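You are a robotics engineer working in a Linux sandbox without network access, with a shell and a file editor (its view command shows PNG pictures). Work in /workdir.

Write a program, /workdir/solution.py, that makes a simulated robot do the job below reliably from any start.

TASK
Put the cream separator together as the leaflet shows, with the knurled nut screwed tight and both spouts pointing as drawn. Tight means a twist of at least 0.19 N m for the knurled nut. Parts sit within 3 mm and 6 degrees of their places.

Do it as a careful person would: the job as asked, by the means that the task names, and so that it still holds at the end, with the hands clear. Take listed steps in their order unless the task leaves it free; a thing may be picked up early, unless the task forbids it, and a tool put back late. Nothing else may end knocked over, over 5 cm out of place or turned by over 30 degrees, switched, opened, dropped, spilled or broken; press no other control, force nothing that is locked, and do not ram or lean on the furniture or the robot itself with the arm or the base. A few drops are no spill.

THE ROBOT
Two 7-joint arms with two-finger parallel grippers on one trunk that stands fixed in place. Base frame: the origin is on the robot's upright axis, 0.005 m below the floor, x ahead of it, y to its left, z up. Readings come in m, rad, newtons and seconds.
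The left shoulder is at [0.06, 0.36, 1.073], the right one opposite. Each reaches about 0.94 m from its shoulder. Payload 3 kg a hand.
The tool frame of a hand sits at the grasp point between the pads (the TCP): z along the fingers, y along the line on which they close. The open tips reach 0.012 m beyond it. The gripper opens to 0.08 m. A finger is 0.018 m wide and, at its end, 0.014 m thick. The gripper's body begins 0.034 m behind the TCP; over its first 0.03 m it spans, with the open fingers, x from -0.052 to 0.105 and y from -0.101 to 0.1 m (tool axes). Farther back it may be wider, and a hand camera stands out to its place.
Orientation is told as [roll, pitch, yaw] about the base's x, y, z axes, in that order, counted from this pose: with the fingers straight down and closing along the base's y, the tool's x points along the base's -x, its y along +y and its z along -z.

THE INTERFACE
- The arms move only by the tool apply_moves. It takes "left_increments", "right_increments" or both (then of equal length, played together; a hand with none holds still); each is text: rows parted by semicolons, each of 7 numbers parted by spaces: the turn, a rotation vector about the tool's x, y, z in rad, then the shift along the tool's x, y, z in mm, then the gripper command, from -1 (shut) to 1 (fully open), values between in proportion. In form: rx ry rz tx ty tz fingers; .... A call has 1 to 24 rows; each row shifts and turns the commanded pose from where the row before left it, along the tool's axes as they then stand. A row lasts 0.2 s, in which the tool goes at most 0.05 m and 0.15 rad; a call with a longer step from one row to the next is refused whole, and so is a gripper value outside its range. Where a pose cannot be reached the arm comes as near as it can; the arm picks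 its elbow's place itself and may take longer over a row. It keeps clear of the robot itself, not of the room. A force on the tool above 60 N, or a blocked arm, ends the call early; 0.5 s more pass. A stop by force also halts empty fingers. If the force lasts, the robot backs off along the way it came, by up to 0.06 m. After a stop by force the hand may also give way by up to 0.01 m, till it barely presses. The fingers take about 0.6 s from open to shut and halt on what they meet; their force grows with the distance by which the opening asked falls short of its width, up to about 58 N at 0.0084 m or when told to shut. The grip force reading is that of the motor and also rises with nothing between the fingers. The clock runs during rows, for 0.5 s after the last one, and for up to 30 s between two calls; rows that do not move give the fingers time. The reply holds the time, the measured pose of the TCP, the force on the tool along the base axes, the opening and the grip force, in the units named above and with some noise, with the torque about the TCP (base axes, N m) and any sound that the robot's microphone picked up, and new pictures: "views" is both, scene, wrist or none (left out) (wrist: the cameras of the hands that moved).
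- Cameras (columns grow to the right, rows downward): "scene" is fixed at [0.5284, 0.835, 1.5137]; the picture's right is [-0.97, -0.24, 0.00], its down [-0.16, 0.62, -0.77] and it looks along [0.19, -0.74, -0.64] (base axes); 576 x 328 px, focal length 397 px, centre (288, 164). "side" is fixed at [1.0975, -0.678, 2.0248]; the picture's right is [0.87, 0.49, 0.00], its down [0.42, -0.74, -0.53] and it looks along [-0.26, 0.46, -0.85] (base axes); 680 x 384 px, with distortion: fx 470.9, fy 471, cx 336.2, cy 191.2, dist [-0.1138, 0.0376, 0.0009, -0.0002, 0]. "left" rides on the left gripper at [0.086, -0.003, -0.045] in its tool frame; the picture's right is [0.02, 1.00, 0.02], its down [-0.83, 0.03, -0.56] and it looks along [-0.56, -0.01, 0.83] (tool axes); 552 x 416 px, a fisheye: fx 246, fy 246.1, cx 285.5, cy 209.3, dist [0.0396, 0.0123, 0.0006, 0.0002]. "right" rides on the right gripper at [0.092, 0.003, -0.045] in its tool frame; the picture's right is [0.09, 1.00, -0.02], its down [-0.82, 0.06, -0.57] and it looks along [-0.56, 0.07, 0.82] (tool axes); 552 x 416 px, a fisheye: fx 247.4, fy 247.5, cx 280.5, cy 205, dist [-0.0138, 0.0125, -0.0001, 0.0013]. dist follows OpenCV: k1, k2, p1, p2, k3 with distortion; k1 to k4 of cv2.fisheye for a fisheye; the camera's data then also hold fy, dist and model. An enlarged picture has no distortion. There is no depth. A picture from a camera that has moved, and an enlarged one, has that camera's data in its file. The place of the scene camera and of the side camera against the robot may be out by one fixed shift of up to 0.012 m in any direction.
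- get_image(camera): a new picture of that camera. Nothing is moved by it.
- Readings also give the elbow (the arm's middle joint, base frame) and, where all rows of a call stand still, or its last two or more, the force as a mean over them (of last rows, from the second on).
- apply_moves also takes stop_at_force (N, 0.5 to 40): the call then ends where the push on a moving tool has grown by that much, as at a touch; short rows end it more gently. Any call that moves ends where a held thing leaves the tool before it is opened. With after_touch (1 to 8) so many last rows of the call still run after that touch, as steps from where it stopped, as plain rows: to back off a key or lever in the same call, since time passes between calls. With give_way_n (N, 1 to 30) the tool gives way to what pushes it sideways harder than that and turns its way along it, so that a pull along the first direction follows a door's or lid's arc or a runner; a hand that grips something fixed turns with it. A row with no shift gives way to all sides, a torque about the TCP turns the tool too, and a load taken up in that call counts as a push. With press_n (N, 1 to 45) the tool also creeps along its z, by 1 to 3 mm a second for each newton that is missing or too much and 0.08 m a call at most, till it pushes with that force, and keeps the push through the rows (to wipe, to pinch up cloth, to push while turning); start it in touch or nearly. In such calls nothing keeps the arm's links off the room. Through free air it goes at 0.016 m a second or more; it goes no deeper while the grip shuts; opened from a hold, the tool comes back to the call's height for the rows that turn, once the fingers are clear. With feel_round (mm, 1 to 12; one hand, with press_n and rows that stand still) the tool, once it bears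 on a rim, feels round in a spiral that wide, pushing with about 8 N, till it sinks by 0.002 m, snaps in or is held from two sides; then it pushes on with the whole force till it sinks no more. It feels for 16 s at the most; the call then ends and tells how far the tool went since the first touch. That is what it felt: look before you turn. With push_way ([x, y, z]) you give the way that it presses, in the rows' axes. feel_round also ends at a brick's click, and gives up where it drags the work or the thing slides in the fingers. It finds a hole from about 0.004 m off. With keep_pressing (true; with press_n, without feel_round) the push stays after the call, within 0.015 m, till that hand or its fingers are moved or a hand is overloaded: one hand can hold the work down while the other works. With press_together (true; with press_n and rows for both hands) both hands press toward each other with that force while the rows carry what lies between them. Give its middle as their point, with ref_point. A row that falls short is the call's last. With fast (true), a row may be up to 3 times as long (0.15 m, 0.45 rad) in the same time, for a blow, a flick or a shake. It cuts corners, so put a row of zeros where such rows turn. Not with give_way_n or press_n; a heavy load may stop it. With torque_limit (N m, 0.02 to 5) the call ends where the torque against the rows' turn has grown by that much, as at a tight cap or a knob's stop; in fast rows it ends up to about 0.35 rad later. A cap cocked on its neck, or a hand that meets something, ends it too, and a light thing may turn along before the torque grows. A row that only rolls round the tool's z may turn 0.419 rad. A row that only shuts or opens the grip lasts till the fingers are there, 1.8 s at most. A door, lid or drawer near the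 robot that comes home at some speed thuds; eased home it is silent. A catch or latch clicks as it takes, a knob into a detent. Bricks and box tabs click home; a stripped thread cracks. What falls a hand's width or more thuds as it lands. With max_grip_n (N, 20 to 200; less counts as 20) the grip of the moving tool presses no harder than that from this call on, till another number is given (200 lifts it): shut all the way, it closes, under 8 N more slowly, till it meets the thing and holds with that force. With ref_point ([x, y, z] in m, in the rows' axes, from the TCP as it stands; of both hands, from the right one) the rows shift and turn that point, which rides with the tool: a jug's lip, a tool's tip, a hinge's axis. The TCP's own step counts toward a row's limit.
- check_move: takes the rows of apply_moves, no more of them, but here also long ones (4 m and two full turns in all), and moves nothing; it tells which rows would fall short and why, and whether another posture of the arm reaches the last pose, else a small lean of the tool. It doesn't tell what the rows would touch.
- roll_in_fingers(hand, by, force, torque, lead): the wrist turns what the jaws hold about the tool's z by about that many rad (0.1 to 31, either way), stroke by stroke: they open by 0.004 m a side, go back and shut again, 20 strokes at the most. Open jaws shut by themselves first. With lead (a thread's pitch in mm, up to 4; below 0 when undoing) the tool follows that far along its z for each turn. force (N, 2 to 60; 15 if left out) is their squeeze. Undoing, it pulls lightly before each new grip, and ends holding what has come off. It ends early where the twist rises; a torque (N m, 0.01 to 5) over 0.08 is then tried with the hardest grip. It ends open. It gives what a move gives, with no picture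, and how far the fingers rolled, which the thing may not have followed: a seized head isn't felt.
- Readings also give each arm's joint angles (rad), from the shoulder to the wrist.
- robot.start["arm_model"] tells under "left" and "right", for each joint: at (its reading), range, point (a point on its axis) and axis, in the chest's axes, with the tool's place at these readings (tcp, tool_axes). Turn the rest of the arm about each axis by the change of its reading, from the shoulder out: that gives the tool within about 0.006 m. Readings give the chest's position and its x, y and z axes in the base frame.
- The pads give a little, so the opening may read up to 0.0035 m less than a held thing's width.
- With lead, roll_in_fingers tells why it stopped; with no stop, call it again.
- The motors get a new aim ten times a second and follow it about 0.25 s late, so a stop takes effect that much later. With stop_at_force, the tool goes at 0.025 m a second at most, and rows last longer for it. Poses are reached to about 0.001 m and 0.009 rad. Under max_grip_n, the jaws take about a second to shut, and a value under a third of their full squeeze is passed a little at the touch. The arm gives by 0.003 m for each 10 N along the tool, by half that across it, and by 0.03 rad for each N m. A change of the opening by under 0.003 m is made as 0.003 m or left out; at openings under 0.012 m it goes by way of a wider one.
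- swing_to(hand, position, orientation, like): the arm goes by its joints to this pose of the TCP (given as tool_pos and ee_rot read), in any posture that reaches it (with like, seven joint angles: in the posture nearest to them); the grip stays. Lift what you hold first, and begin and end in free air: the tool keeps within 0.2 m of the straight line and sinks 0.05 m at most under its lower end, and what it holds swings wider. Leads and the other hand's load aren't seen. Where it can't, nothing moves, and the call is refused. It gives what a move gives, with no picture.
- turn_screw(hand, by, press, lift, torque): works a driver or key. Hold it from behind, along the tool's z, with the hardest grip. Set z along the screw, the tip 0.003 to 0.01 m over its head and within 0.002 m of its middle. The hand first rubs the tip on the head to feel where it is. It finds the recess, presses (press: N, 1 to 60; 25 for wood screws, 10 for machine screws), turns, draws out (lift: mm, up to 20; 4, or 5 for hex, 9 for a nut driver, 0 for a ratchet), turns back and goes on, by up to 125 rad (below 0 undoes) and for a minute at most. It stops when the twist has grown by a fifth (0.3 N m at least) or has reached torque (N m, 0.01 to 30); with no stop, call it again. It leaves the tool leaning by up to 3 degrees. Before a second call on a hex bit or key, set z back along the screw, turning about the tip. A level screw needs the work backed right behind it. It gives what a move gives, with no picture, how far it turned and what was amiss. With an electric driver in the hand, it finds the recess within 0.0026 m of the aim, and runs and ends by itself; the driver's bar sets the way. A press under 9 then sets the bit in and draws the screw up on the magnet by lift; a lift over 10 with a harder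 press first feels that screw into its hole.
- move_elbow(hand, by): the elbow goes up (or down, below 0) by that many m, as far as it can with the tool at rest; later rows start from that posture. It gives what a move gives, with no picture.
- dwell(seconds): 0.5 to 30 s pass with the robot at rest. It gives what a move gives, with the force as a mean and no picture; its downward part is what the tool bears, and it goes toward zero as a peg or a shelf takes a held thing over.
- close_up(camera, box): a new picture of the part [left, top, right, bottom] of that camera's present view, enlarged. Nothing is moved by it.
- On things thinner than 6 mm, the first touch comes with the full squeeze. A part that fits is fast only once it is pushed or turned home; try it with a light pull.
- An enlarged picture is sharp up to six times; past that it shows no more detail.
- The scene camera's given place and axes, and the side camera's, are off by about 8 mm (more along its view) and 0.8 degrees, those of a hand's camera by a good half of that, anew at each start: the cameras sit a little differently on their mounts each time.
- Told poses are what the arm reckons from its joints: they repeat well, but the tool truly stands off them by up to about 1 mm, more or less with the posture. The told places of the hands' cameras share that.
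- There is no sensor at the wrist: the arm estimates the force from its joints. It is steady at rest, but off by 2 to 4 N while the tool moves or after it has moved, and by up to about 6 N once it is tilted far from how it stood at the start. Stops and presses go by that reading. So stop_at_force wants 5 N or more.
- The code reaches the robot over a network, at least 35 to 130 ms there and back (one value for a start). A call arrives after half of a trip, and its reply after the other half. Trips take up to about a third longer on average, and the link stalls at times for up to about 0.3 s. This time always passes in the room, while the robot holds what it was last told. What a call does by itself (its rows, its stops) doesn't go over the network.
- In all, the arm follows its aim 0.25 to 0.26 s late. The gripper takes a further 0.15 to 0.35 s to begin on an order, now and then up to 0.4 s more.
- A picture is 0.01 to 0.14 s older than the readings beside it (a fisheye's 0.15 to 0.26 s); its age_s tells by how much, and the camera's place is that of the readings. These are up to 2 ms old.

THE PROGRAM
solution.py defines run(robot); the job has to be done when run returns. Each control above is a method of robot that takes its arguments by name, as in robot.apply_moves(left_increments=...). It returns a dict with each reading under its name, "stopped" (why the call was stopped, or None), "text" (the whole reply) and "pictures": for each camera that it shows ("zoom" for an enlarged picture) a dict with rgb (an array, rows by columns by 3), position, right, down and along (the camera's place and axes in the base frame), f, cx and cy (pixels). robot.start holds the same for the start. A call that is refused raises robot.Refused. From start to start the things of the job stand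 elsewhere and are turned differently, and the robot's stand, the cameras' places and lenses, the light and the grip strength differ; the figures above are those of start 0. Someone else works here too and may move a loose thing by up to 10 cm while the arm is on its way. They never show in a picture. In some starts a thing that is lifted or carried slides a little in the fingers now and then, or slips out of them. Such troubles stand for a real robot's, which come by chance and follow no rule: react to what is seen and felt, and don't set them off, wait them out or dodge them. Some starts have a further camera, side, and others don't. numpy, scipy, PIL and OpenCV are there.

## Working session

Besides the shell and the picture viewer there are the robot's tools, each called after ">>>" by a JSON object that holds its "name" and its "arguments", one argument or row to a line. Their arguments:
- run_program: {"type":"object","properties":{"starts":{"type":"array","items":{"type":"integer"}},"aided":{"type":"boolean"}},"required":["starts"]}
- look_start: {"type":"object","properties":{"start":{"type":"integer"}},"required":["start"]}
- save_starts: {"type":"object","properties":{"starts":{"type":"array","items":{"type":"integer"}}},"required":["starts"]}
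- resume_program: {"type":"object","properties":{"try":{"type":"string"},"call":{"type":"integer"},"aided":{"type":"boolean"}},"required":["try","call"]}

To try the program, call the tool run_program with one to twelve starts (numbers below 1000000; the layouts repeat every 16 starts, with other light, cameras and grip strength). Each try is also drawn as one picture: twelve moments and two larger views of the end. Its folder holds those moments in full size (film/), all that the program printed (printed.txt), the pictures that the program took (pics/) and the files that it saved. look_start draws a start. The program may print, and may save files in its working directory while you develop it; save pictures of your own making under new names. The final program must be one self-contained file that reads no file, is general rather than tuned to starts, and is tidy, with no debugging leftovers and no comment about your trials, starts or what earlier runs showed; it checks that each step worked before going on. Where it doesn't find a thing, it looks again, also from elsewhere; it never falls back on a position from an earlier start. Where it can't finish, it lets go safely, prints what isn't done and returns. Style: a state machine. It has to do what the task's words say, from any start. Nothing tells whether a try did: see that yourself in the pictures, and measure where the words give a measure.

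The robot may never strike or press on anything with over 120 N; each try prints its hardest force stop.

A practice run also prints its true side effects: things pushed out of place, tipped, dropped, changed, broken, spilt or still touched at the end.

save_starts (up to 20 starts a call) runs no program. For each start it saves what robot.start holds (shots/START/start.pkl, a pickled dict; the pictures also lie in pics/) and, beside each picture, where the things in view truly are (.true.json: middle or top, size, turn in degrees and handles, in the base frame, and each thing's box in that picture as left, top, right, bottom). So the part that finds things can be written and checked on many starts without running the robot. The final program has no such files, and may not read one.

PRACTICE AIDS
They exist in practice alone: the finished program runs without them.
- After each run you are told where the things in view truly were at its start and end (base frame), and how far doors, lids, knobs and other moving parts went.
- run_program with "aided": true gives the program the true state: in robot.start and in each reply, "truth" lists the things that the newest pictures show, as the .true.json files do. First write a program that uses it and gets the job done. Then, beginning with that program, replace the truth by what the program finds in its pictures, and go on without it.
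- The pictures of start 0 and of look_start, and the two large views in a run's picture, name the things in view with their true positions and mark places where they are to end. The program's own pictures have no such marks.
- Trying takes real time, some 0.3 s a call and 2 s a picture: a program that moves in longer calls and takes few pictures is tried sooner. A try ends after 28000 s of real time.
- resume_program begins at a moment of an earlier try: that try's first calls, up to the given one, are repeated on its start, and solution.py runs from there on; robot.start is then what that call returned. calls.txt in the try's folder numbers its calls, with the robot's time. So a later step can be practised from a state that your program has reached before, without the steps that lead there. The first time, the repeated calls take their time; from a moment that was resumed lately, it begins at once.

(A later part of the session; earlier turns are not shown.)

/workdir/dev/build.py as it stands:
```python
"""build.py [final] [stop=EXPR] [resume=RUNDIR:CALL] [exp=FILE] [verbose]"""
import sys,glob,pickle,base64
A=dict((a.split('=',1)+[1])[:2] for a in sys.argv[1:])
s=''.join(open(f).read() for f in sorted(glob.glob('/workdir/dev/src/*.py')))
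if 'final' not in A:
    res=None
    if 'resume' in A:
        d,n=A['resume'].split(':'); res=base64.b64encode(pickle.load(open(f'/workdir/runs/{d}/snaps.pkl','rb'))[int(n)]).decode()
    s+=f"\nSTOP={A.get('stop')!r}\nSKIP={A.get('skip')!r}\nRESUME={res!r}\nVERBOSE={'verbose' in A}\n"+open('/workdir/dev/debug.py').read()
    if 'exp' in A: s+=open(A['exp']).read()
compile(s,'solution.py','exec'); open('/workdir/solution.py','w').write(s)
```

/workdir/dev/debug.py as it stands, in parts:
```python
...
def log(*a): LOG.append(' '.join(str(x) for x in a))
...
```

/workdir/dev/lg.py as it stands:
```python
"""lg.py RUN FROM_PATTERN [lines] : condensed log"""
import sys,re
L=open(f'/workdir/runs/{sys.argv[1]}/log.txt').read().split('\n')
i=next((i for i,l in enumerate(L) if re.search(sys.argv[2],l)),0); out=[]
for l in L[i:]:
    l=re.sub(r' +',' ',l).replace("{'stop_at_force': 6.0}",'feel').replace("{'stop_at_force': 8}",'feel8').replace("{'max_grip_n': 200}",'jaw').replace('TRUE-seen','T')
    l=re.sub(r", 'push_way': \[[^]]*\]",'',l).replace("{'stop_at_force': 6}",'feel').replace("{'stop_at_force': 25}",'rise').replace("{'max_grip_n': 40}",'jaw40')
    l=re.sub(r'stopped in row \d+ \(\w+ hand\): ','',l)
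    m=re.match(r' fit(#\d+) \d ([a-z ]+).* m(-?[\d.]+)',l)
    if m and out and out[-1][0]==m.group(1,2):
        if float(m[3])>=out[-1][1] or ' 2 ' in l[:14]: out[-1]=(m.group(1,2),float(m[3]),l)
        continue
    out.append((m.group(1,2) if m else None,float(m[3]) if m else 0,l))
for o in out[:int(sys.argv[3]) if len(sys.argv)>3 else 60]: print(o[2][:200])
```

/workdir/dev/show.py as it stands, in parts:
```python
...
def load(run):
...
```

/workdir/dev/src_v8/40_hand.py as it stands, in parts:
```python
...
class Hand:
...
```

>>> {"name": "run_program", "arguments": {
  "starts": [55,57,58,59,60,61,62,63,64,65,66,67],
  "aided": true
}}

```text
start 55: the program ran to its end; ended at 1023 s after 513 calls; force stops 0; side effects: none; picture: runs/059_start55/film.png
truly, at the start (base frame, m): bowl bottom middle [0.856, -0.279, 0.773], turned -91.0 degrees; rubber ring middle [0.641, -0.309, 0.757]; cone disc middle [0.606, -0.215, 0.763], turned 157.0 degrees; cone disc middle [0.576, -0.283, 0.763], turned -141.0 degrees; cone disc middle [0.546, -0.35, 0.763], turned -33.0 degrees; cone disc middle [0.515, -0.417, 0.763], turned -132.0 degrees; top disc middle [0.671, -0.244, 0.77], turned -66.0 degrees; bowl hood middle [0.606, -0.052, 0.762], turned -117.0 degrees; milk spout middle [0.783, -0.438, 0.762], turned 112.0 degrees; cream spout middle [0.873, 0.262, 0.755], turned 84.0 degrees; float chamber middle [0.865, 0.061, 0.76], turned -121.0 degrees; float middle [0.669, -0.008, 0.752], turned -122.0 degrees; milk tank middle [0.699, 0.189, 0.775], turned -105.0 degrees; tap plug middle [0.57, -0.43, 0.787], turned -61.0 degrees; knurled nut middle [0.62, -0.386, 0.753], turned 113.0 degrees; drying board middle [0.593, -0.331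, 0.755], turned -114.0 degrees
truly, at the end (base frame, m): bowl bottom middle [0.734, -0.12, 0.844], turned -49.0 degrees; rubber ring middle [0.735, -0.12, 0.818]; cone disc middle [0.734, -0.12, 0.826], turned 163.0 degrees; cone disc middle [0.734, -0.12, 0.83], turned -107.0 degrees; cone disc middle [0.734, -0.12, 0.835], turned -17.0 degrees; cone disc middle [0.734, -0.12, 0.839], turned -137.0 degrees; top disc middle [0.734, -0.12, 0.849], turned -47.0 degrees; bowl hood middle [0.733, -0.119, 0.844], turned -135.0 degrees; milk spout middle [0.725, -0.087, 0.827], turned 105.0 degrees; cream spout middle [0.712, -0.145, 0.865], turned -132.0 degrees; float chamber middle [0.734, -0.121, 0.899], turned -148.0 degrees; float middle [0.734, -0.121, 0.904], turned 86.0 degrees; milk tank middle [0.733, -0.121, 0.954], turned -118.0 degrees; tap plug middle [0.734, -0.121, 0.96], turned -104.0 degrees; knurled nut middle [0.734, -0.12, 0.875], turned -65.0 degrees
done 15, real 2248 s

start 57: the program ran to its end; ended at 1030 s after 504 calls; force stops 0; side effects: none; picture: runs/059_start57/film.png
truly, at the start (base frame, m): bowl bottom middle [0.849, -0.038, 0.774], turned -94.0 degrees; rubber ring middle [0.688, -0.114, 0.758]; cone disc middle [0.613, -0.05, 0.764], turned -71.0 degrees; cone disc middle [0.62, -0.123, 0.764], turned 57.0 degrees; cone disc middle [0.626, -0.196, 0.764], turned 57.0 degrees; cone disc middle [0.633, -0.27, 0.764], turned 153.0 degrees; top disc middle [0.684, -0.043, 0.77], turned -72.0 degrees; bowl hood middle [0.621, 0.169, 0.762], turned -90.0 degrees; milk spout middle [0.834, -0.167, 0.763], turned 152.0 degrees; cream spout middle [0.578, 0.435, 0.755], turned -94.0 degrees; float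 chamber middle [0.839, 0.165, 0.76], turned -107.0 degrees; float middle [0.643, 0.307, 0.752], turned -88.0 degrees; milk tank middle [0.765, 0.454, 0.776], turned -83.0 degrees; tap plug middle [0.701, -0.283, 0.788], turned 149.0 degrees; knurled nut middle [0.702, -0.174, 0.753], turned 42.0 degrees; drying board middle [0.658, -0.157, 0.756], turned -85.0 degrees
truly, at the end (base frame, m): bowl bottom middle [0.715, 0.095, 0.845], turned -93.0 degrees; rubber ring middle [0.714, 0.096, 0.818]; cone disc middle [0.715, 0.095, 0.826], turned -70.0 degrees; cone disc middle [0.715, 0.095, 0.831], turned 80.0 degrees; cone disc middle [0.715, 0.095, 0.835], turned 80.0 degrees; cone disc middle [0.715, 0.095, 0.839], turned 170.0 degrees; top disc middle [0.715, 0.095, 0.85], turned -70.0 degrees; bowl hood middle [0.716, 0.095, 0.845], turned -102.0 degrees; milk spout middle [0.694, 0.121, 0.828], turned 128.0 degrees; cream spout middle [0.701, 0.064, 0.865], turned -113.0 degrees; float chamber middle [0.715, 0.095, 0.9], turned -115.0 degrees; float middle [0.717, 0.095, 0.905], turned -103.0 degrees; milk tank middle [0.714, 0.095, 0.955], turned -117.0 degrees; tap plug middle [0.715, 0.096, 0.961], turned 97.0 degrees; knurled nut middle [0.715, 0.095, 0.875], turned 170.0 degrees
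approach: the right arm didn't get there (out of reach)
done 15, real 1746 s

start 58: the program ran to its end; ended at 983 s after 469 calls; force stops 0; side effects: none; picture: runs/059_start58/film.png
truly, at the start (base frame, m): bowl bottom middle [0.915, -0.177, 0.773], turned -136.0 degrees; rubber ring middle [0.701, -0.376, 0.756]; cone disc middle [0.618, -0.307, 0.763], turned -9.0 degrees; cone disc middle [0.626, -0.386, 0.763], turned 75.0 degrees; cone disc middle [0.634, -0.465, 0.763], turned 6.0 degrees; cone disc middle [0.642, -0.545, 0.763], turned 176.0 degrees; top disc middle [0.694, -0.299, 0.77], turned -160.0 degrees; bowl hood middle [0.636, -0.084, 0.761], turned -53.0 degrees; milk spout middle [0.834, -0.348, 0.762], turned -62.0 degrees; cream spout middle [0.665, 0.21, 0.753], turned 50.0 degrees; float chamber middle [0.857, 0.061, 0.758], turned -98.0 degrees; float middle [0.648, 0.007, 0.75], turned -95.0 degrees; milk tank middle [0.839, 0.226, 0.776], turned -80.0 degrees; tap plug middle [0.71, -0.559, 0.788], turned -43.0 degrees; knurled nut middle [0.692, -0.468, 0.751], turned -115.0 degrees; drying board middle [0.668, -0.422, 0.754], turned -84.0 degrees
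truly, at the end (base frame, m): bowl bottom middle [0.755, -0.124, 0.85], turned -99.0 degrees; rubber ring middle [0.755, -0.123, 0.821]; cone disc middle [0.755, -0.124, 0.83], turned 3.0 degrees; cone disc middle [0.755, -0.124, 0.835], turned 93.0 degrees; cone disc middle [0.755, -0.124, 0.84], turned 33.0 degrees; cone disc middle [0.755, -0.124, 0.844], turned -147.0 degrees; top disc middle [0.755, -0.124, 0.856], turned -147.0 degrees; bowl hood middle [0.755, -0.124, 0.849], turned -71.0 degrees; milk spout middle [0.738, -0.091, 0.832], turned 120.0 degrees; cream spout middle [0.738, -0.155, 0.872], turned -119.0 degrees; float chamber middle [0.755, -0.124, 0.91], turned -109.0 degrees; float middle [0.754, -0.124, 0.915], turned -115.0 degrees; milk tank middle [0.753, -0.124, 0.969], turned -112.0 degrees; tap plug middle [0.754, -0.124, 0.976], turned -89.0 degrees; knurled nut middle [0.755, -0.124, 0.883], turned 35.0 degrees
done 15, real 1954 s

start 59: the program ran to its end; ended at 888 s after 458 calls; force stops 0; side effects: none; picture: runs/059_start59/film.png
truly, at the start (base frame, m): bowl bottom middle [0.583, 0.01, 0.788], turned -79.0 degrees; rubber ring middle [0.696, -0.185, 0.771]; cone disc middle [0.605, -0.123, 0.778], turned 12.0 degrees; cone disc middle [0.621, -0.2, 0.778], turned -150.0 degrees; cone disc middle [0.638, -0.278, 0.778], turned -97.0 degrees; cone disc middle [0.654, -0.355, 0.778], turned -159.0 degrees; top disc middle [0.679, -0.107, 0.784], turned -101.0 degrees; bowl hood middle [0.856, -0.012, 0.775], turned -115.0 degrees; milk spout middle [0.906, -0.162, 0.777], turned 70.0 degrees; cream spout middle [0.59, 0.382, 0.768], turned -55.0 degrees; float chamber middle [0.781, 0.198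, 0.773], turned -78.0 degrees; float middle [0.576, 0.116, 0.765], turned -118.0 degrees; milk tank middle [0.787, 0.418, 0.79], turned -61.0 degrees; tap plug middle [0.72, -0.361, 0.803], turned -67.0 degrees; knurled nut middle [0.711, -0.277, 0.766], turned -138.0 degrees; drying board middle [0.667, -0.231, 0.769], turned -78.0 degrees
truly, at the end (base frame, m): bowl bottom middle [0.708, 0.036, 0.864], turned -32.0 degrees; rubber ring middle [0.709, 0.036, 0.835]; cone disc middle [0.707, 0.036, 0.845], turned 25.0 degrees; cone disc middle [0.707, 0.036, 0.849], turned -155.0 degrees; cone disc middle [0.707, 0.037, 0.855], turned -80.0 degrees; cone disc middle [0.707, 0.036, 0.86], turned -128.0 degrees; top disc middle [0.707, 0.036, 0.871], turned -98.0 degrees; bowl hood middle [0.707, 0.036, 0.865], turned -115.0 degrees; milk spout middle [0.685, 0.065, 0.846], turned 128.0 degrees; cream spout middle [0.694, 0.004, 0.886], turned -112.0 degrees; float chamber middle [0.708, 0.038, 0.923], turned -85.0 degrees; float middle [0.71, 0.041, 0.929], turned -97.0 degrees; milk tank middle [0.707, 0.037, 0.982], turned -86.0 degrees; tap plug middle [0.708, 0.037, 0.989], turned -85.0 degrees; knurled nut middle [0.708, 0.036, 0.897], turned 43.0 degrees
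done 15, real 1746 s

start 60: the program ran to its end; ended at 920 s after 459 calls; force stops 0; side effects: none; picture: runs/059_start60/film.png
truly, at the start (base frame, m): bowl bottom middle [0.851, -0.149, 0.784], turned -83.0 degrees; rubber ring middle [0.616, -0.334, 0.768]; cone disc middle [0.555, -0.259, 0.774], turned 54.0 degrees; cone disc middle [0.547, -0.33, 0.774], turned 54.0 degrees; cone disc middle [0.538, -0.401, 0.774], turned -100.0 degrees; cone disc middle [0.529, -0.472, 0.774], turned -2.0 degrees; top disc middle [0.624, -0.267, 0.78], turned 25.0 degrees; bowl hood middle [0.716, 0.102, 0.772], turned -88.0 degrees; milk spout middle [0.676, 0.25, 0.773], turned -110.0 degrees; cream spout middle [0.781, -0.347, 0.766], turned 88.0 degrees; float chamber middle [0.85, 0.004, 0.77], turned -91.0 degrees; float middle [0.575, -0.064, 0.763], turned -133.0 degrees; milk tank middle [0.858, 0.293, 0.786], turned -82.0 degrees; tap plug middle [0.601, -0.46, 0.797], turned -125.0 degrees; knurled nut middle [0.61, -0.406, 0.764], turned 54.0 degrees; drying board middle [0.576, -0.369, 0.766], turned -97.0 degrees
truly, at the end (base frame, m): bowl bottom middle [0.708, -0.089, 0.852], turned -47.0 degrees; rubber ring middle [0.708, -0.089, 0.827]; cone disc middle [0.708, -0.089, 0.835], turned 57.0 degrees; cone disc middle [0.708, -0.089, 0.839], turned 87.0 degrees; cone disc middle [0.708, -0.089, 0.843], turned -93.0 degrees; cone disc middle [0.708, -0.089, 0.847], turned 27.0 degrees; top disc middle [0.708, -0.089, 0.857], turned 27.0 degrees; bowl hood middle [0.707, -0.09, 0.852], turned -95.0 degrees; milk spout middle [0.697, -0.059, 0.836], turned 111.0 degrees; cream spout middle [0.688, -0.115, 0.872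], turned -129.0 degrees; float chamber middle [0.708, -0.09, 0.906], turned -101.0 degrees; float middle [0.71, -0.09, 0.911], turned -134.0 degrees; milk tank middle [0.708, -0.09, 0.959], turned -107.0 degrees; tap plug middle [0.708, -0.089, 0.965], turned -99.0 degrees; knurled nut middle [0.708, -0.089, 0.882], turned -89.0 degrees
done 15, real 2057 s

start 61: the program did not end by itself; ended at 791 s after 363 calls; force stops 0; side effects: none; picture: runs/059_start61/film.png
truly, at the start (base frame, m): bowl bottom middle [0.832, -0.195, 0.784], turned -113.0 degrees; rubber ring middle [0.643, -0.306, 0.767]; cone disc middle [0.589, -0.217, 0.774], turned 134.0 degrees; cone disc middle [0.573, -0.291, 0.774], turned -57.0 degrees; cone disc middle [0.557, -0.364, 0.774], turned -20.0 degrees; cone disc middle [0.542, -0.438, 0.774], turned 21.0 degrees; top disc middle [0.66, -0.232, 0.78], turned 90.0 degrees; bowl hood middle [0.581, -0.034, 0.772], turned -114.0 degrees; milk spout middle [0.677, 0.244, 0.773], turned -108.0 degrees; cream spout middle [0.847, -0.361, 0.765], turned 99.0 degrees; float chamber middle [0.826, 0.019, 0.77], turned -72.0 degrees; float middle [0.675, 0.011, 0.762], turned -101.0 degrees; milk tank middle [0.883, 0.248, 0.786], turned -95.0 degrees; tap plug middle [0.597, -0.439, 0.798], turned -40.0 degrees; knurled nut middle [0.612, -0.362, 0.763], turned -90.0 degrees; drying board middle [0.601, -0.335, 0.765], turned -102.0 degrees
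truly, at the end (base frame, m): bowl bottom middle [0.706, -0.087, 0.856], turned -99.0 degrees; rubber ring middle [0.662, -0.325, 0.761]; cone disc middle [0.589, -0.217, 0.774], turned 134.0 degrees; cone disc middle [0.573, -0.291, 0.774], turned -57.0 degrees; cone disc middle [0.557, -0.364, 0.774], turned -20.0 degrees; cone disc middle [0.542, -0.438, 0.774], turned 21.0 degrees; top disc middle [0.66, -0.232, 0.78], turned 90.0 degrees; bowl hood middle [0.581, -0.034, 0.772], turned -114.0 degrees; milk spout middle [0.677, 0.244, 0.773], turned -108.0 degrees; cream spout middle [0.847, -0.361, 0.765], turned 99.0 degrees; float chamber middle [0.826, 0.019, 0.77], turned -72.0 degrees; float middle [0.675, 0.011, 0.762], turned -101.0 degrees; milk tank middle [0.883, 0.248, 0.786], turned -95.0 degrees; tap plug middle [0.597, -0.439, 0.798], turned -40.0 degrees; knurled nut middle [0.612, -0.362, 0.763], turned -90.0 degrees; drying board middle [0.601, -0.335, 0.765], turned -102.0 degrees
check: the rubber ring isn't seen on its seat
look_for: the rubber ring wasn't found
look_for: the rubber ring wasn't found

start 62: the program ran to its end; ended at 851 s after 434 calls; force stops 0; side effects: none; picture: runs/059_start62/film.png
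truly, at the start (base frame, m): bowl bottom middle [0.584, -0.136, 0.772], turned -142.0 degrees; rubber ring middle [0.621, -0.382, 0.755]; cone disc middle [0.563, -0.295, 0.762], turned -126.0 degrees; cone disc middle [0.551, -0.369, 0.762], turned 32.0 degrees; cone disc middle [0.54, -0.444, 0.762], turned -80.0 degrees; cone disc middle [0.528, -0.518, 0.762], turned 141.0 degrees; top disc middle [0.635, -0.306, 0.769], turned 31.0 degrees; bowl hood middle [0.8, -0.329, 0.76], turned -111.0 degrees; milk spout middle [0.645, 0.164, 0.761], turned -100.0 degrees; cream spout middle [0.806, -0.486, 0.753], turned 110.0 degrees; float chamber middle [0.808, 0.004, 0.758], turned -70.0 degrees; float middle [0.603, 0.002, 0.75], turned -121.0 degrees; milk tank middle [0.837, 0.159, 0.774], turned -124.0 degrees; tap plug middle [0.599, -0.529, 0.786], turned -161.0 degrees; knurled nut middle [0.619, -0.448, 0.751], turned -67.0 degrees; drying board middle [0.581, -0.412, 0.753], turned -99.0 degrees
truly, at the end (base frame, m): bowl bottom middle [0.703, -0.16, 0.844], turned -171.0 degrees; rubber ring middle [0.702, -0.159, 0.817]; cone disc middle [0.704, -0.16, 0.826], turned -135.0 degrees; cone disc middle [0.704, -0.16, 0.83], turned 45.0 degrees; cone disc middle [0.703, -0.16, 0.835], turned -63.0 degrees; cone disc middle [0.704, -0.16, 0.84], turned 156.0 degrees; top disc middle [0.704, -0.16, 0.851], turned 36.0 degrees; bowl hood middle [0.703, -0.16, 0.845], turned -107.0 degrees; milk spout middle [0.694, -0.127, 0.827], turned 108.0 degrees; cream spout middle [0.681, -0.186, 0.865], turned -132.0 degrees; float chamber middle [0.703, -0.16, 0.9], turned -81.0 degrees; float middle [0.703, -0.16, 0.906], turned -142.0 degrees; milk tank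 middle [0.701, -0.16, 0.957], turned -148.0 degrees; tap plug middle [0.702, -0.16, 0.963], turned -102.0 degrees; knurled nut middle [0.703, -0.16, 0.876], turned 81.0 degrees
done 15, real 1748 s

start 63: the program ran to its end; ended at 838 s after 419 calls; force stops 0; side effects: none; picture: runs/059_start63/film.png
truly, at the start (base frame, m): bowl bottom middle [0.834, -0.003, 0.784], turned -87.0 degrees; rubber ring middle [0.684, -0.203, 0.767]; cone disc middle [0.601, -0.134, 0.774], turned -98.0 degrees; cone disc middle [0.61, -0.211, 0.774], turned -60.0 degrees; cone disc middle [0.62, -0.288, 0.774], turned 31.0 degrees; cone disc middle [0.63, -0.365, 0.774], turned 73.0 degrees; top disc middle [0.674, -0.125, 0.781], turned -129.0 degrees; bowl hood middle [0.576, 0.04, 0.772], turned -101.0 degrees; milk spout middle [0.849, -0.265, 0.773], turned 68.0 degrees; cream spout middle [0.573, 0.367, 0.765], turned -95.0 degrees; float chamber middle [0.754, 0.223, 0.77], turned -68.0 degrees; float middle [0.608, 0.214, 0.762], turned -79.0 degrees; milk tank middle [0.746, 0.396, 0.786], turned -94.0 degrees; tap plug middle [0.72, -0.334, 0.799], turned -175.0 degrees; knurled nut middle [0.686, -0.268, 0.763], turned -35.0 degrees; drying board middle [0.652, -0.245, 0.765], turned -83.0 degrees
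truly, at the end (base frame, m): bowl bottom middle [0.707, 0.054, 0.859], turned -95.0 degrees; rubber ring middle [0.709, 0.054, 0.83]; cone disc middle [0.708, 0.054, 0.839], turned -103.0 degrees; cone disc middle [0.708, 0.054, 0.844], turned -43.0 degrees; cone disc middle [0.708, 0.054, 0.848], turned 47.0 degrees; cone disc middle [0.708, 0.054, 0.853], turned 107.0 degrees; top disc middle [0.708, 0.054, 0.864], turned -133.0 degrees; milk spout middle [0.687, 0.083, 0.841], turned 126.0 degrees; cream spout middle [0.692, 0.023, 0.88], turned -115.0 degrees; float chamber middle [0.707, 0.054, 0.916], turned -78.0 degrees; float middle [0.707, 0.054, 0.921], turned -88.0 degrees; milk tank middle [0.706, 0.055, 0.974], turned -120.0 degrees; tap plug middle [0.706, 0.054, 0.98], turned -85.0 degrees; knurled nut middle [0.707, 0.054, 0.891], turned 106.0 degrees
done 15, real 1694 s

start 64: the program ran to its end; ended at 928 s after 471 calls; force stops 0; side effects: none; picture: runs/059_start64/film.png
truly, at the start (base frame, m): bowl bottom middle [0.596, 0.047, 0.782], turned -91.0 degrees; rubber ring middle [0.678, -0.29, 0.766]; cone disc middle [0.615, -0.208, 0.772], turned -163.0 degrees; cone disc middle [0.607, -0.282, 0.772], turned -16.0 degrees; cone disc middle [0.599, -0.357, 0.772], turned -140.0 degrees; cone disc middle [0.591, -0.431, 0.772], turned -45.0 degrees; top disc middle [0.686, -0.216, 0.778], turned -99.0 degrees; bowl hood middle [0.84, -0.152, 0.77], turned -92.0 degrees; milk spout middle [0.634, 0.315, 0.771], turned -94.0 degrees; cream spout middle [0.887, -0.294, 0.763], turned 75.0 degrees; float chamber middle [0.856, 0.061, 0.768], turned -142.0 degrees; float middle [0.578, 0.174, 0.76], turned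 -109.0 degrees; milk tank middle [0.849, 0.412, 0.784], turned -86.0 degrees; tap plug middle [0.648, -0.453, 0.796], turned -130.0 degrees; knurled nut middle [0.677, -0.378, 0.761], turned 103.0 degrees; drying board middle [0.639, -0.323, 0.763], turned -96.0 degrees
truly, at the end (base frame, m): bowl bottom middle [0.725, -0.003, 0.854], turned -160.0 degrees; rubber ring middle [0.726, -0.003, 0.827]; cone disc middle [0.725, -0.003, 0.835], turned -163.0 degrees; cone disc middle [0.725, -0.003, 0.839], turned 17.0 degrees; cone disc middle [0.725, -0.003, 0.844], turned -103.0 degrees; cone disc middle [0.725, -0.003, 0.848], turned -13.0 degrees; top disc middle [0.725, -0.003, 0.86], turned -92.0 degrees; bowl hood middle [0.725, -0.003, 0.854], turned -90.0 degrees; milk spout middle [0.709, 0.027, 0.837], turned 118.0 degrees; cream spout middle [0.708, -0.033, 0.875], turned -121.0 degrees; float chamber middle [0.724, -0.004, 0.909], turned -153.0 degrees; float middle [0.724, -0.004, 0.914], turned -110.0 degrees; milk tank middle [0.724, -0.004, 0.965], turned -117.0 degrees; tap plug middle [0.724, -0.004, 0.971], turned -91.0 degrees; knurled nut middle [0.725, -0.003, 0.885], turned -49.0 degrees
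done 15, real 1777 s

start 65: the program ran to its end; ended at 974 s after 508 calls; force stops 0; side effects: none; picture: runs/059_start65/film.png
truly, at the start (base frame, m): bowl bottom middle [0.602, 0.013, 0.787], turned -122.0 degrees; rubber ring middle [0.695, -0.195, 0.77]; cone disc middle [0.608, -0.133, 0.777], turned 74.0 degrees; cone disc middle [0.622, -0.211, 0.777], turned -114.0 degrees; cone disc middle [0.636, -0.288, 0.777], turned -59.0 degrees; cone disc middle [0.65, -0.366, 0.777], turned 59.0 degrees; top disc middle [0.682, -0.12, 0.783], turned -108.0 degrees; bowl hood middle [0.892, -0.082, 0.775], turned -118.0 degrees; milk spout middle [0.838, 0.407, 0.776], turned -124.0 degrees; cream spout middle [0.884, -0.233, 0.767], turned 90.0 degrees; float chamber middle [0.851, 0.121, 0.772], turned -118.0 degrees; float middle [0.613, 0.094, 0.764], turned -50.0 degrees; milk tank middle [0.653, 0.322, 0.789], turned -128.0 degrees; tap plug middle [0.724, -0.352, 0.802], turned 161.0 degrees; knurled nut middle [0.691, -0.289, 0.765], turned 69.0 degrees; drying board middle [0.666, -0.243, 0.768], turned -80.0 degrees
truly, at the end (base frame, m): bowl bottom middle [0.745, 0.018, 0.863], turned -101.0 degrees; rubber ring middle [0.747, 0.018, 0.834]; cone disc middle [0.745, 0.018, 0.843], turned 81.0 degrees; cone disc middle [0.744, 0.018, 0.848], turned -95.0 degrees; cone disc middle [0.744, 0.018, 0.853], turned -35.0 degrees; cone disc middle [0.744, 0.018, 0.857], turned 85.0 degrees; top disc middle [0.744, 0.018, 0.869], turned -95.0 degrees; bowl hood middle [0.745, 0.018, 0.862], turned -105.0 degrees; milk spout middle [0.727, 0.049, 0.845], turned 118.0 degrees; cream spout middle [0.724, -0.013, 0.885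], turned -122.0 degrees; float chamber middle [0.743, 0.018, 0.922], turned -136.0 degrees; float middle [0.744, 0.017, 0.927], turned -52.0 degrees; milk tank middle [0.744, 0.017, 0.98], turned -143.0 degrees; tap plug middle [0.745, 0.018, 0.987], turned -91.0 degrees; knurled nut middle [0.745, 0.018, 0.896], turned -113.0 degrees
tuck_ring: the right arm didn't get there (out of reach)
carry: the right arm didn't get there (stopped in row 4 (right hand): the held thing left the tool; the commanded pose is now the measured one)
carry: the right arm didn't get there (stopped in row 5 (right hand): the held thing left the tool; the commanded pose is now the measured one)
done 15, real 1747 s

start 66: the program ran to its end; ended at 1168 s after 578 calls; force stops 0; side effects: none; picture: runs/059_start66/film.png
truly, at the start (base frame, m): bowl bottom middle [0.832, -0.001, 0.786], turned -68.0 degrees; rubber ring middle [0.701, -0.127, 0.768]; cone disc middle [0.603, -0.076, 0.775], turned -106.0 degrees; cone disc middle [0.628, -0.153, 0.775], turned -73.0 degrees; cone disc middle [0.652, -0.229, 0.775], turned 9.0 degrees; cone disc middle [0.676, -0.306, 0.775], turned 77.0 degrees; top disc middle [0.677, -0.052, 0.782], turned 56.0 degrees; bowl hood middle [0.575, 0.141, 0.773], turned -101.0 degrees; milk spout middle [0.726, 0.514, 0.774], turned -84.0 degrees; cream spout middle [0.896, -0.234, 0.765], turned 132.0 degrees; float chamber middle [0.799, 0.225, 0.771], turned -120.0 degrees; float middle [0.663, 0.212, 0.762], turned -92.0 degrees; milk tank middle [0.573, 0.398, 0.788], turned -77.0 degrees; tap plug middle [0.746, -0.26, 0.801], turned 52.0 degrees; knurled nut middle [0.719, -0.214, 0.763], turned -35.0 degrees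; drying board middle [0.677, -0.179, 0.766], turned -72.0 degrees
truly, at the end (base frame, m): bowl bottom middle [0.713, 0.099, 0.863], turned -31.0 degrees; rubber ring middle [0.711, 0.1, 0.833]; cone disc middle [0.712, 0.1, 0.843], turned -88.0 degrees; cone disc middle [0.712, 0.1, 0.848], turned -58.0 degrees; cone disc middle [0.713, 0.1, 0.852], turned 32.0 degrees; cone disc middle [0.713, 0.1, 0.858], turned 113.0 degrees; top disc middle [0.713, 0.1, 0.869], turned 53.0 degrees; bowl hood middle [0.713, 0.1, 0.862], turned -114.0 degrees; milk spout middle [0.689, 0.128, 0.845], turned 130.0 degrees; cream spout middle [0.699, 0.065, 0.885], turned -110.0 degrees; float chamber middle [0.711, 0.1, 0.923], turned -123.0 degrees; float middle [0.711, 0.1, 0.928], turned -81.0 degrees; milk tank middle [0.712, 0.101, 0.983], turned -69.0 degrees; tap plug middle [0.712, 0.101, 0.989], turned 99.0 degrees; knurled nut middle [0.713, 0.099, 0.897], turned 114.0 degrees
approach: the milk spout is no longer where it was
done 15, real 2026 s

start 67: the program ran to its end; ended at 958 s after 457 calls; force stops 0; side effects: none; picture: runs/059_start67/film.png
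truly, at the start (base frame, m): bowl bottom middle [0.808, -0.12, 0.783], turned -103.0 degrees; rubber ring middle [0.656, -0.249, 0.768]; cone disc middle [0.596, -0.171, 0.773], turned 55.0 degrees; cone disc middle [0.587, -0.242, 0.773], turned -154.0 degrees; cone disc middle [0.577, -0.313, 0.773], turned -177.0 degrees; cone disc middle [0.567, -0.384, 0.773], turned 41.0 degrees; top disc middle [0.664, -0.18, 0.78], turned -149.0 degrees; bowl hood middle [0.677, 0.063, 0.771], turned -52.0 degrees; milk spout middle [0.624, 0.255, 0.772], turned -74.0 degrees; cream spout middle [0.818, -0.274, 0.765], turned 73.0 degrees; float chamber middle [0.804, 0.166, 0.77], turned -70.0 degrees; float middle [0.583, 0.092, 0.762], turned -98.0 degrees; milk tank middle [0.82, 0.363, 0.785], turned -99.0 degrees; tap plug middle [0.649, -0.378, 0.796], turned -48.0 degrees; knurled nut middle [0.666, -0.307, 0.763], turned -131.0 degrees; drying board middle [0.616, -0.282, 0.765], turned -98.0 degrees
truly, at the end (base frame, m): bowl bottom middle [0.725, -0.048, 0.852], turned -101.0 degrees; rubber ring middle [0.726, -0.047, 0.826]; cone disc middle [0.725, -0.048, 0.834], turned 47.0 degrees; cone disc middle [0.725, -0.048, 0.838], turned -163.0 degrees; cone disc middle [0.725, -0.048, 0.842], turned 167.0 degrees; cone disc middle [0.725, -0.048, 0.846], turned 47.0 degrees; top disc middle [0.725, -0.048, 0.857], turned -163.0 degrees; milk spout middle [0.709, -0.019, 0.835], turned 118.0 degrees; cream spout middle [0.708, -0.076, 0.872], turned -122.0 degrees; float chamber middle [0.725, -0.049, 0.905], turned -87.0 degrees; float middle [0.725, -0.048, 0.91], turned -102.0 degrees; milk tank middle [0.724, -0.049, 0.958], turned -130.0 degrees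; tap plug middle [0.725, -0.048, 0.964], turned -92.0 degrees; knurled nut middle [0.725, -0.048, 0.882], turned 22.0 degrees
approach: the bowl bottom is no longer where it was
done 15, real 1881 s
```

```bash
cd /workdir/dev; ls ../runs/059_start61; cat ../runs/059_start61/printed.txt | tail -5; tail -3 ../runs/059_start61/calls.txt | cut -c1-200; python3 lg.py 059_start59 'line_up float (left|right)' 60
```

```text
calls.txt
film
film.png
pics
printed.txt
solution.py
check: the rubber ring isn't seen on its seat
look_for: the rubber ring wasn't found
look_for: the rubber ring wasn't found
361 787.4 s close_up
362 790.2 s apply_moves
363 790.7 s close_up
@366 t735 r1487 line_up float left
 fit#367 1 float [706.3 35.9 974.6] h3.6 t1.2 m0.54 T [ 1. 0.2 -0.5] yaw -114.0 tilt 0 z [0.974, 1.006]
 fit#368 1 float chamber [708.8 36. 898.8] h-10.7 t0.0 m0.65 T [ 0.2 -0. -0.1] yaw -90.0 tilt 0 z [0.899, 0.948]
 in hand: shift [-0.4 -0.1 -1. ] turn [-0.4 -1. 0.6]
@368 t735 r1492 lower float left
 #374 feel [709.8 35.2 944.4] F [-0.6, 0.5, 4.4] Tz 0.18 o 0.0136 33.1 
@374 t747 r1504 let_go float left
 #375 jaw [709.6 35.1 944.3] F [0.0, 0.0, -0.1] Tz 0.16 o 0.0267 0.1 
 #376 rise [709.9 36. 991.2] F [-0.4, 0.5, -1.1] Tz 0.01 o 0.0267 0.1 
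@376 t752 r1509 check float left
 fit#378 1 float [709.3 34.9 912.9] h3.5 t0.2 m0.72 T [ 0.6 -0. 0.3] yaw -113.0 tilt 0 z [0.913, 0.944]
@378 t753 r1512 choose milk tank left
 grip milk tank left yaw -18 lean 0.00 reach 0.033 room 0.103
@378 t753 r1513 approach milk tank left
 fit#380 1 milk tank [786.6 418.1 750.1] h0.0 t0.0 m0.74 T [ 0.4 -0.1 -1.3] yaw -61.0 tilt 0 z [0.749, 0.831]
 fit#382 2 milk tank [787. 417.6 749.1] h0.0 t0.0 m0.55 T [ 0. 0.4 -0.2] yaw -61.0 tilt 0 z [0.749, 0.831]
@382 t763 r1521 take milk tank left
 #386 feel8 [814.7 501.1 820.1] F [0.5, -1.1, 1.0] Tz 0.13 o 0.0196 0.1 
 #387 jaw [814.2 501.3 820.2] F [0.6, -0.7, 0.7] Tz 0.06 o 0.0035 53.5 
 #388 rise [815.1 501.6 850.6] F [-0.6, -0.9, -4.7] Tz -0.09 o 0.0035 53.2 
@388 t773 r1530 carry milk tank left
@389 t779 r1536 line_up milk tank left
 fit#390 1 milk tank [ 711.6 32.9 1026.9] h-23.9 t0.2 m0.65 T [ 0.5 0.2 -1. ] yaw -85.0 tilt 0 z [1.025, 1.109]
 fit#390 1 float chamber [709.5 35.7 898.8] h-10.7 t0.0 m0.64 T [ 0.5 0.3 -0.1] yaw -91.0 tilt 0 z [0.899, 0.948]
 in hand: shift [-3.4 0.6 -0.1] turn [-0.6 -0.1 -2. ]
@390 t779 r1539 lower milk tank left
 #396 feel [ 770.9 99.2 1012.1] F [0.0, -1.5, -1.6] Tz 0.03 o 0.0035 53.1 touch
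@396 t790 r1554 let_go milk tank left
 #397 jaw [ 770.1 98.7 1012.2] F [-0.2, -0.9, 0.4] Tz 0.13 o 0.0069 0.0 
 #398 rise [ 769.9 99. 1062.6] F [0.6, -1.1, -1.6] Tz 0.06 o 0.0069 0.1 
@398 t794 r1559 check milk tank left
 fit#400 1 milk tank [709.2 35.4 942.4] h-23.9 t0.2 m0.73 T [-0.3 0.6 -1.5] yaw -87.0 tilt 0 z [0.941, 1.024]
@400 t796 r1564 choose tap plug left
 grip tap plug right yaw 113 lean 0.22 reach 0.122 room 0.046
@400 t796 r1565 approach tap plug left
 fit#403 1 tap plug [ 720.2 -360.5 758.7] h113.3 t0.0 m0.72 T [-0.2 -0.5 1.1] yaw -67.0 tilt 0 z [0.76, 0.846]
 fit#405 2 tap plug [ 720.3 -360.9 759.6] h113.4 t0.0 m0.72 T [-0.3 -0.1 0.1] yaw -67.0 tilt 0 z [0.76, 0.846]
@405 t812 r1577 take tap plug right
 #408 feel8 [ 720.1 -360.8 841.2] F [-0.2, 0.3, 0.7] Tz -0.08 o 0.0292 0.1 
 #409 jaw [ 720.1 -360.8 841.2] F [-0.2, 0.1, 0.7] Tz -0.14 o 0.0126 52.7 
 #410 rise [ 720.5 -361.1 870.7] F [-0.7, -0.3, -2.3] Tz -0.32 o 0.0126 52.8 
@410 t821 r1584 carry tap plug right
@411 t826 r1591 line_up tap plug right
 fit#412 1 tap plug [ 705.3 36.4 1050.7] h94.5 t0.3 m0.75 T [-0.5 -0.2 0.1] yaw -85.0 tilt 0 z [1.051, 1.137]
 fit#413 1 milk tank [709.5 36.4 941. ] h-25.7 t0.0 m0.59 T [-0.5 -0.4 -0.1] yaw -87.0 tilt 0 z [0.941, 1.024]
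 in hand: shift [ 0.2 -0.2 0.3] turn [ 0.1 -0.2 0.4]
@413 t826 r1595 lower tap plug right
 #419 feel [ 709.4 37.7 1047.7] F [0.7, -0.9, 0.5] Tz 0.01 o 0.0126 53.2 touch
@419 t840 r1613 press_home tap plug right
@452 t871 r1725 let_go tap plug right
 #453 jaw [ 707.8 37.2 1026.5] F [0.7, -0.3, 1.0] Tz -0.15 o 0.0246 0.1 
 #454 rise [ 707.9 37.9 1076.4] F [-0.5, -0.6, -2.3] Tz -0.26 o 0.0246 0.1 
@454 t876 r1735 check tap plug right
 fit#456 1 tap plug [707. 37.1 944.4] h95.1 t0.5 m0.70 T [ 0.8 -0.4 1.3] yaw -85.0 tilt 0 z [0.945, 1.032]
@456 t878 r1740 choose right
@456 t878 r1740 finish right
```

```bash
cd /workdir/dev; cat > t26.py <<'E'
import glob,pickle,numpy as np,sys
np.set_printoptions(precision=0,suppress=True)
for f in sorted(glob.glob('/workdir/runs/%s*/views.pkl'%sys.argv[1])):
    V=pickle.load(open(f,'rb')); out={}; ax=None
    for r in V:
        T={t['name']:t for t in r['truth']}
        if r['state']=='check' and r['part'][0]=='knurled nut' and 'knurled nut' in T: ax=np.array(T['knurled nut']['centre'][:2])
        if ax is not None and r['part'] and r['part'][0] in('float','milk tank','tap plug') and r['state'] in('check','line_up') and (r['part'][0],r['state'])!=('float','line_up'):
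            d=lambda n:'%s%d'%((np.array(T[n]['centre'][:2])-ax)*1e3+0.01,T[n]['yaw']) if n in T else '-'
            out[r['part'][0][-4:]+r['state'][0]]=(d('float')+'/'+d('float chamber')).replace('.','').replace('[ ','[').replace('  ',' ')
    print(f.split('/')[3][4:],*['%s %s |'%kv for kv in out.items()])
E
python3 t26.py 05[69]
```

```text
start49
start50 loatc [0 0]-83/[1 0]-125 | tankl [0 0]-83/[1 0]-125 | tankc [0 0]-83/[1 0]-125 | plugl [0 0]-83/[1 0]-125 | plugc [-2 -1]-83/[-1 -1]-125 |
start51 loatc [2 1]-102/[1 0]-87 | tankl [2 1]-102/[1 0]-87 | tankc [2 1]-102/[1 0]-87 | plugl [2 1]-102/[1 0]-87 | plugc [0 1]-101/[-1 1]-86 |
start52 loatc [2 1]-112/[1 0]-81 | tankl [2 1]-112/[1 0]-81 | tankc [3 1]-112/[2 1]-81 | plugl [3 1]-112/[2 1]-81 | plugc [0 -2]-112/[0 -2]-80 |
start53 loatc [2 -2]-108/[1 -2]-139 | tankl [2 -2]-108/[1 -2]-139 | tankc [2 -2]-108/[1 -2]-139 | plugl [2 -2]-108/[1 -2]-139 | plugc [0 -1]-108/[0 -1]-139 |
start54 loatc [2 -1]-86/[1 -1]-78 | tankl [2 -1]-86/[1 -1]-78 | tankc [2 -1]-86/[2 -1]-78 | plugl [2 -1]-86/[2 -1]-78 | plugc [1 -1]-87/[0 -1]-78 |
start55
start56
start55 loatc [2 -1]86/[1 -1]-148 | tankl [2 -1]86/[1 -1]-148 | tankc [2 -1]86/[1 -1]-149 | plugl [2 -1]86/[1 -1]-149 | plugc [0 -1]86/[0 -1]-148 |
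start57 loatc [4 0]-102/[2 0]-115 | tankl [4 0]-102/[2 0]-115 | tankc [4 0]-102/[3 0]-115 | plugl [4 0]-102/[3 0]-115 | plugc [2 0]-103/[0 0]-115 |
start58 loatc [-1 0]-115/[0 0]-109 | tankl [-1 0]-115/[0 0]-109 | tankc [-1 0]-115/[0 0]-109 | plugl [-1 0]-115/[0 0]-109 | plugc [-1 0]-115/[0 0]-109 |
start59 loatc [2 -1]-113/[2 0]-91 | tankl [2 -1]-113/[2 0]-91 | tankc [2 -1]-113/[2 0]-91 | plugl [2 -1]-113/[2 0]-91 | plugc [2 5]-97/[0 2]-85 |
start60 loatc [3 0]-134/[2 0]-100 | tankl [3 0]-134/[2 0]-100 | tankc [3 -1]-134/[2 -1]-101 | plugl [3 -1]-134/[2 -1]-101 | plugc [2 -1]-134/[0 -1]-101 |
start62 loatc [1 0]-142/[1 0]-81 | tankl [1 0]-142/[1 0]-81 | tankc [1 0]-142/[1 -1]-81 | plugl [1 0]-142/[1 -1]-81 | plugc [0 0]-142/[0 0]-81 |
start63 loatc [1 0]-88/[1 0]-78 | tankl [1 0]-88/[1 0]-78 | tankc [1 -1]-88/[1 0]-78 | plugl [1 -1]-88/[1 0]-78 | plugc [0 0]-88/[0 0]-78 |
start64 loatc [0 -1]-110/[1 0]-153 | tankl [0 -1]-110/[1 0]-153 | tankc [0 -1]-110/[1 0]-153 | plugl [0 -1]-110/[1 0]-153 | plugc [-1 -1]-110/[-1 -1]-153 |
start65 loatc [-2 -2]-52/[-3 -1]-136 | tankl [-2 -2]-52/[-3 -1]-136 | tankc [-2 -2]-52/[-3 -1]-136 | plugl [-2 -2]-52/[-3 -1]-136 | plugc [-1 -1]-52/[-2 0]-136 |
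start66 loatc [0 1]-81/[1 1]-123 | tankl [0 1]-81/[1 1]-123 | tankc [0 1]-81/[1 1]-123 | plugl [0 1]-81/[1 1]-123 | plugc [-2 1]-81/[-2 1]-123 |
start67 loatc [0 -1]-102/[1 -1]-87 | tankl [0 -1]-102/[1 -1]-87 | tankc [1 0]-102/[1 -1]-87 | plugl [1 0]-102/[1 -1]-87 | plugc [0 0]-102/[0 -1]-87 |
```

```bash
cd /workdir/dev; cat > xv.py <<'E'

_mv = Hand.move
def mv(self, *g, **k):
    r = _mv(self, *g, **k)
    if CUR['state'] == 'press_home':
        T = {t['name']: t for t in self.robot.r.get_image(camera='scene').get('truth') or []}
        log('        ', *['%s %s y%s t%s' % (n[:7], np.array(T[n]['centre']) * 1e3, T[n]['yaw'], T[n]['tilt']) for n in ('float', 'float chamber', 'milk tank') if n in T])
    return r
Hand.move = mv
E
python3 build.py resume=059_start59:419 verbose exp=xv.py
```

```text
(no output)
```

>>> {"name": "resume_program", "arguments": {
  "try": "059_start59",
  "call": 419,
  "aided": true
}}

```text
start 59: the program ran to its end; ended at 882 s after 74 calls; force stops 0; side effects: none; picture: runs/060_start59/film.png
truly, at the start (base frame, m): bowl bottom middle [0.583, 0.01, 0.788], turned -79.0 degrees; rubber ring middle [0.696, -0.185, 0.771]; cone disc middle [0.605, -0.123, 0.778], turned 12.0 degrees; cone disc middle [0.621, -0.2, 0.778], turned -150.0 degrees; cone disc middle [0.638, -0.278, 0.778], turned -97.0 degrees; cone disc middle [0.654, -0.355, 0.778], turned -159.0 degrees; top disc middle [0.679, -0.107, 0.784], turned -101.0 degrees; bowl hood middle [0.856, -0.012, 0.775], turned -115.0 degrees; milk spout middle [0.906, -0.162, 0.777], turned 70.0 degrees; cream spout middle [0.59, 0.382, 0.768], turned -55.0 degrees; float chamber middle [0.781, 0.198, 0.773], turned -78.0 degrees; float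 middle [0.576, 0.116, 0.765], turned -118.0 degrees; milk tank middle [0.787, 0.418, 0.79], turned -61.0 degrees; tap plug middle [0.72, -0.361, 0.803], turned -67.0 degrees; knurled nut middle [0.711, -0.277, 0.766], turned -138.0 degrees; drying board middle [0.667, -0.231, 0.769], turned -78.0 degrees
truly, at the end (base frame, m): bowl bottom middle [0.708, 0.036, 0.864], turned -32.0 degrees; rubber ring middle [0.709, 0.036, 0.835]; cone disc middle [0.707, 0.036, 0.845], turned 25.0 degrees; cone disc middle [0.707, 0.036, 0.849], turned -155.0 degrees; cone disc middle [0.707, 0.037, 0.855], turned -80.0 degrees; cone disc middle [0.707, 0.036, 0.86], turned -128.0 degrees; top disc middle [0.707, 0.036, 0.871], turned -98.0 degrees; bowl hood middle [0.707, 0.036, 0.865], turned -115.0 degrees; milk spout middle [0.685, 0.065, 0.846], turned 128.0 degrees; cream spout middle [0.694, 0.004, 0.886], turned -113.0 degrees; float chamber middle [0.707, 0.037, 0.923], turned -88.0 degrees; float middle [0.709, 0.041, 0.929], turned -100.0 degrees; milk tank middle [0.706, 0.037, 0.982], turned -85.0 degrees; tap plug middle [0.707, 0.037, 0.989], turned -85.0 degrees; knurled nut middle [0.708, 0.036, 0.897], turned 43.0 degrees
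done 15, real 132 s
```

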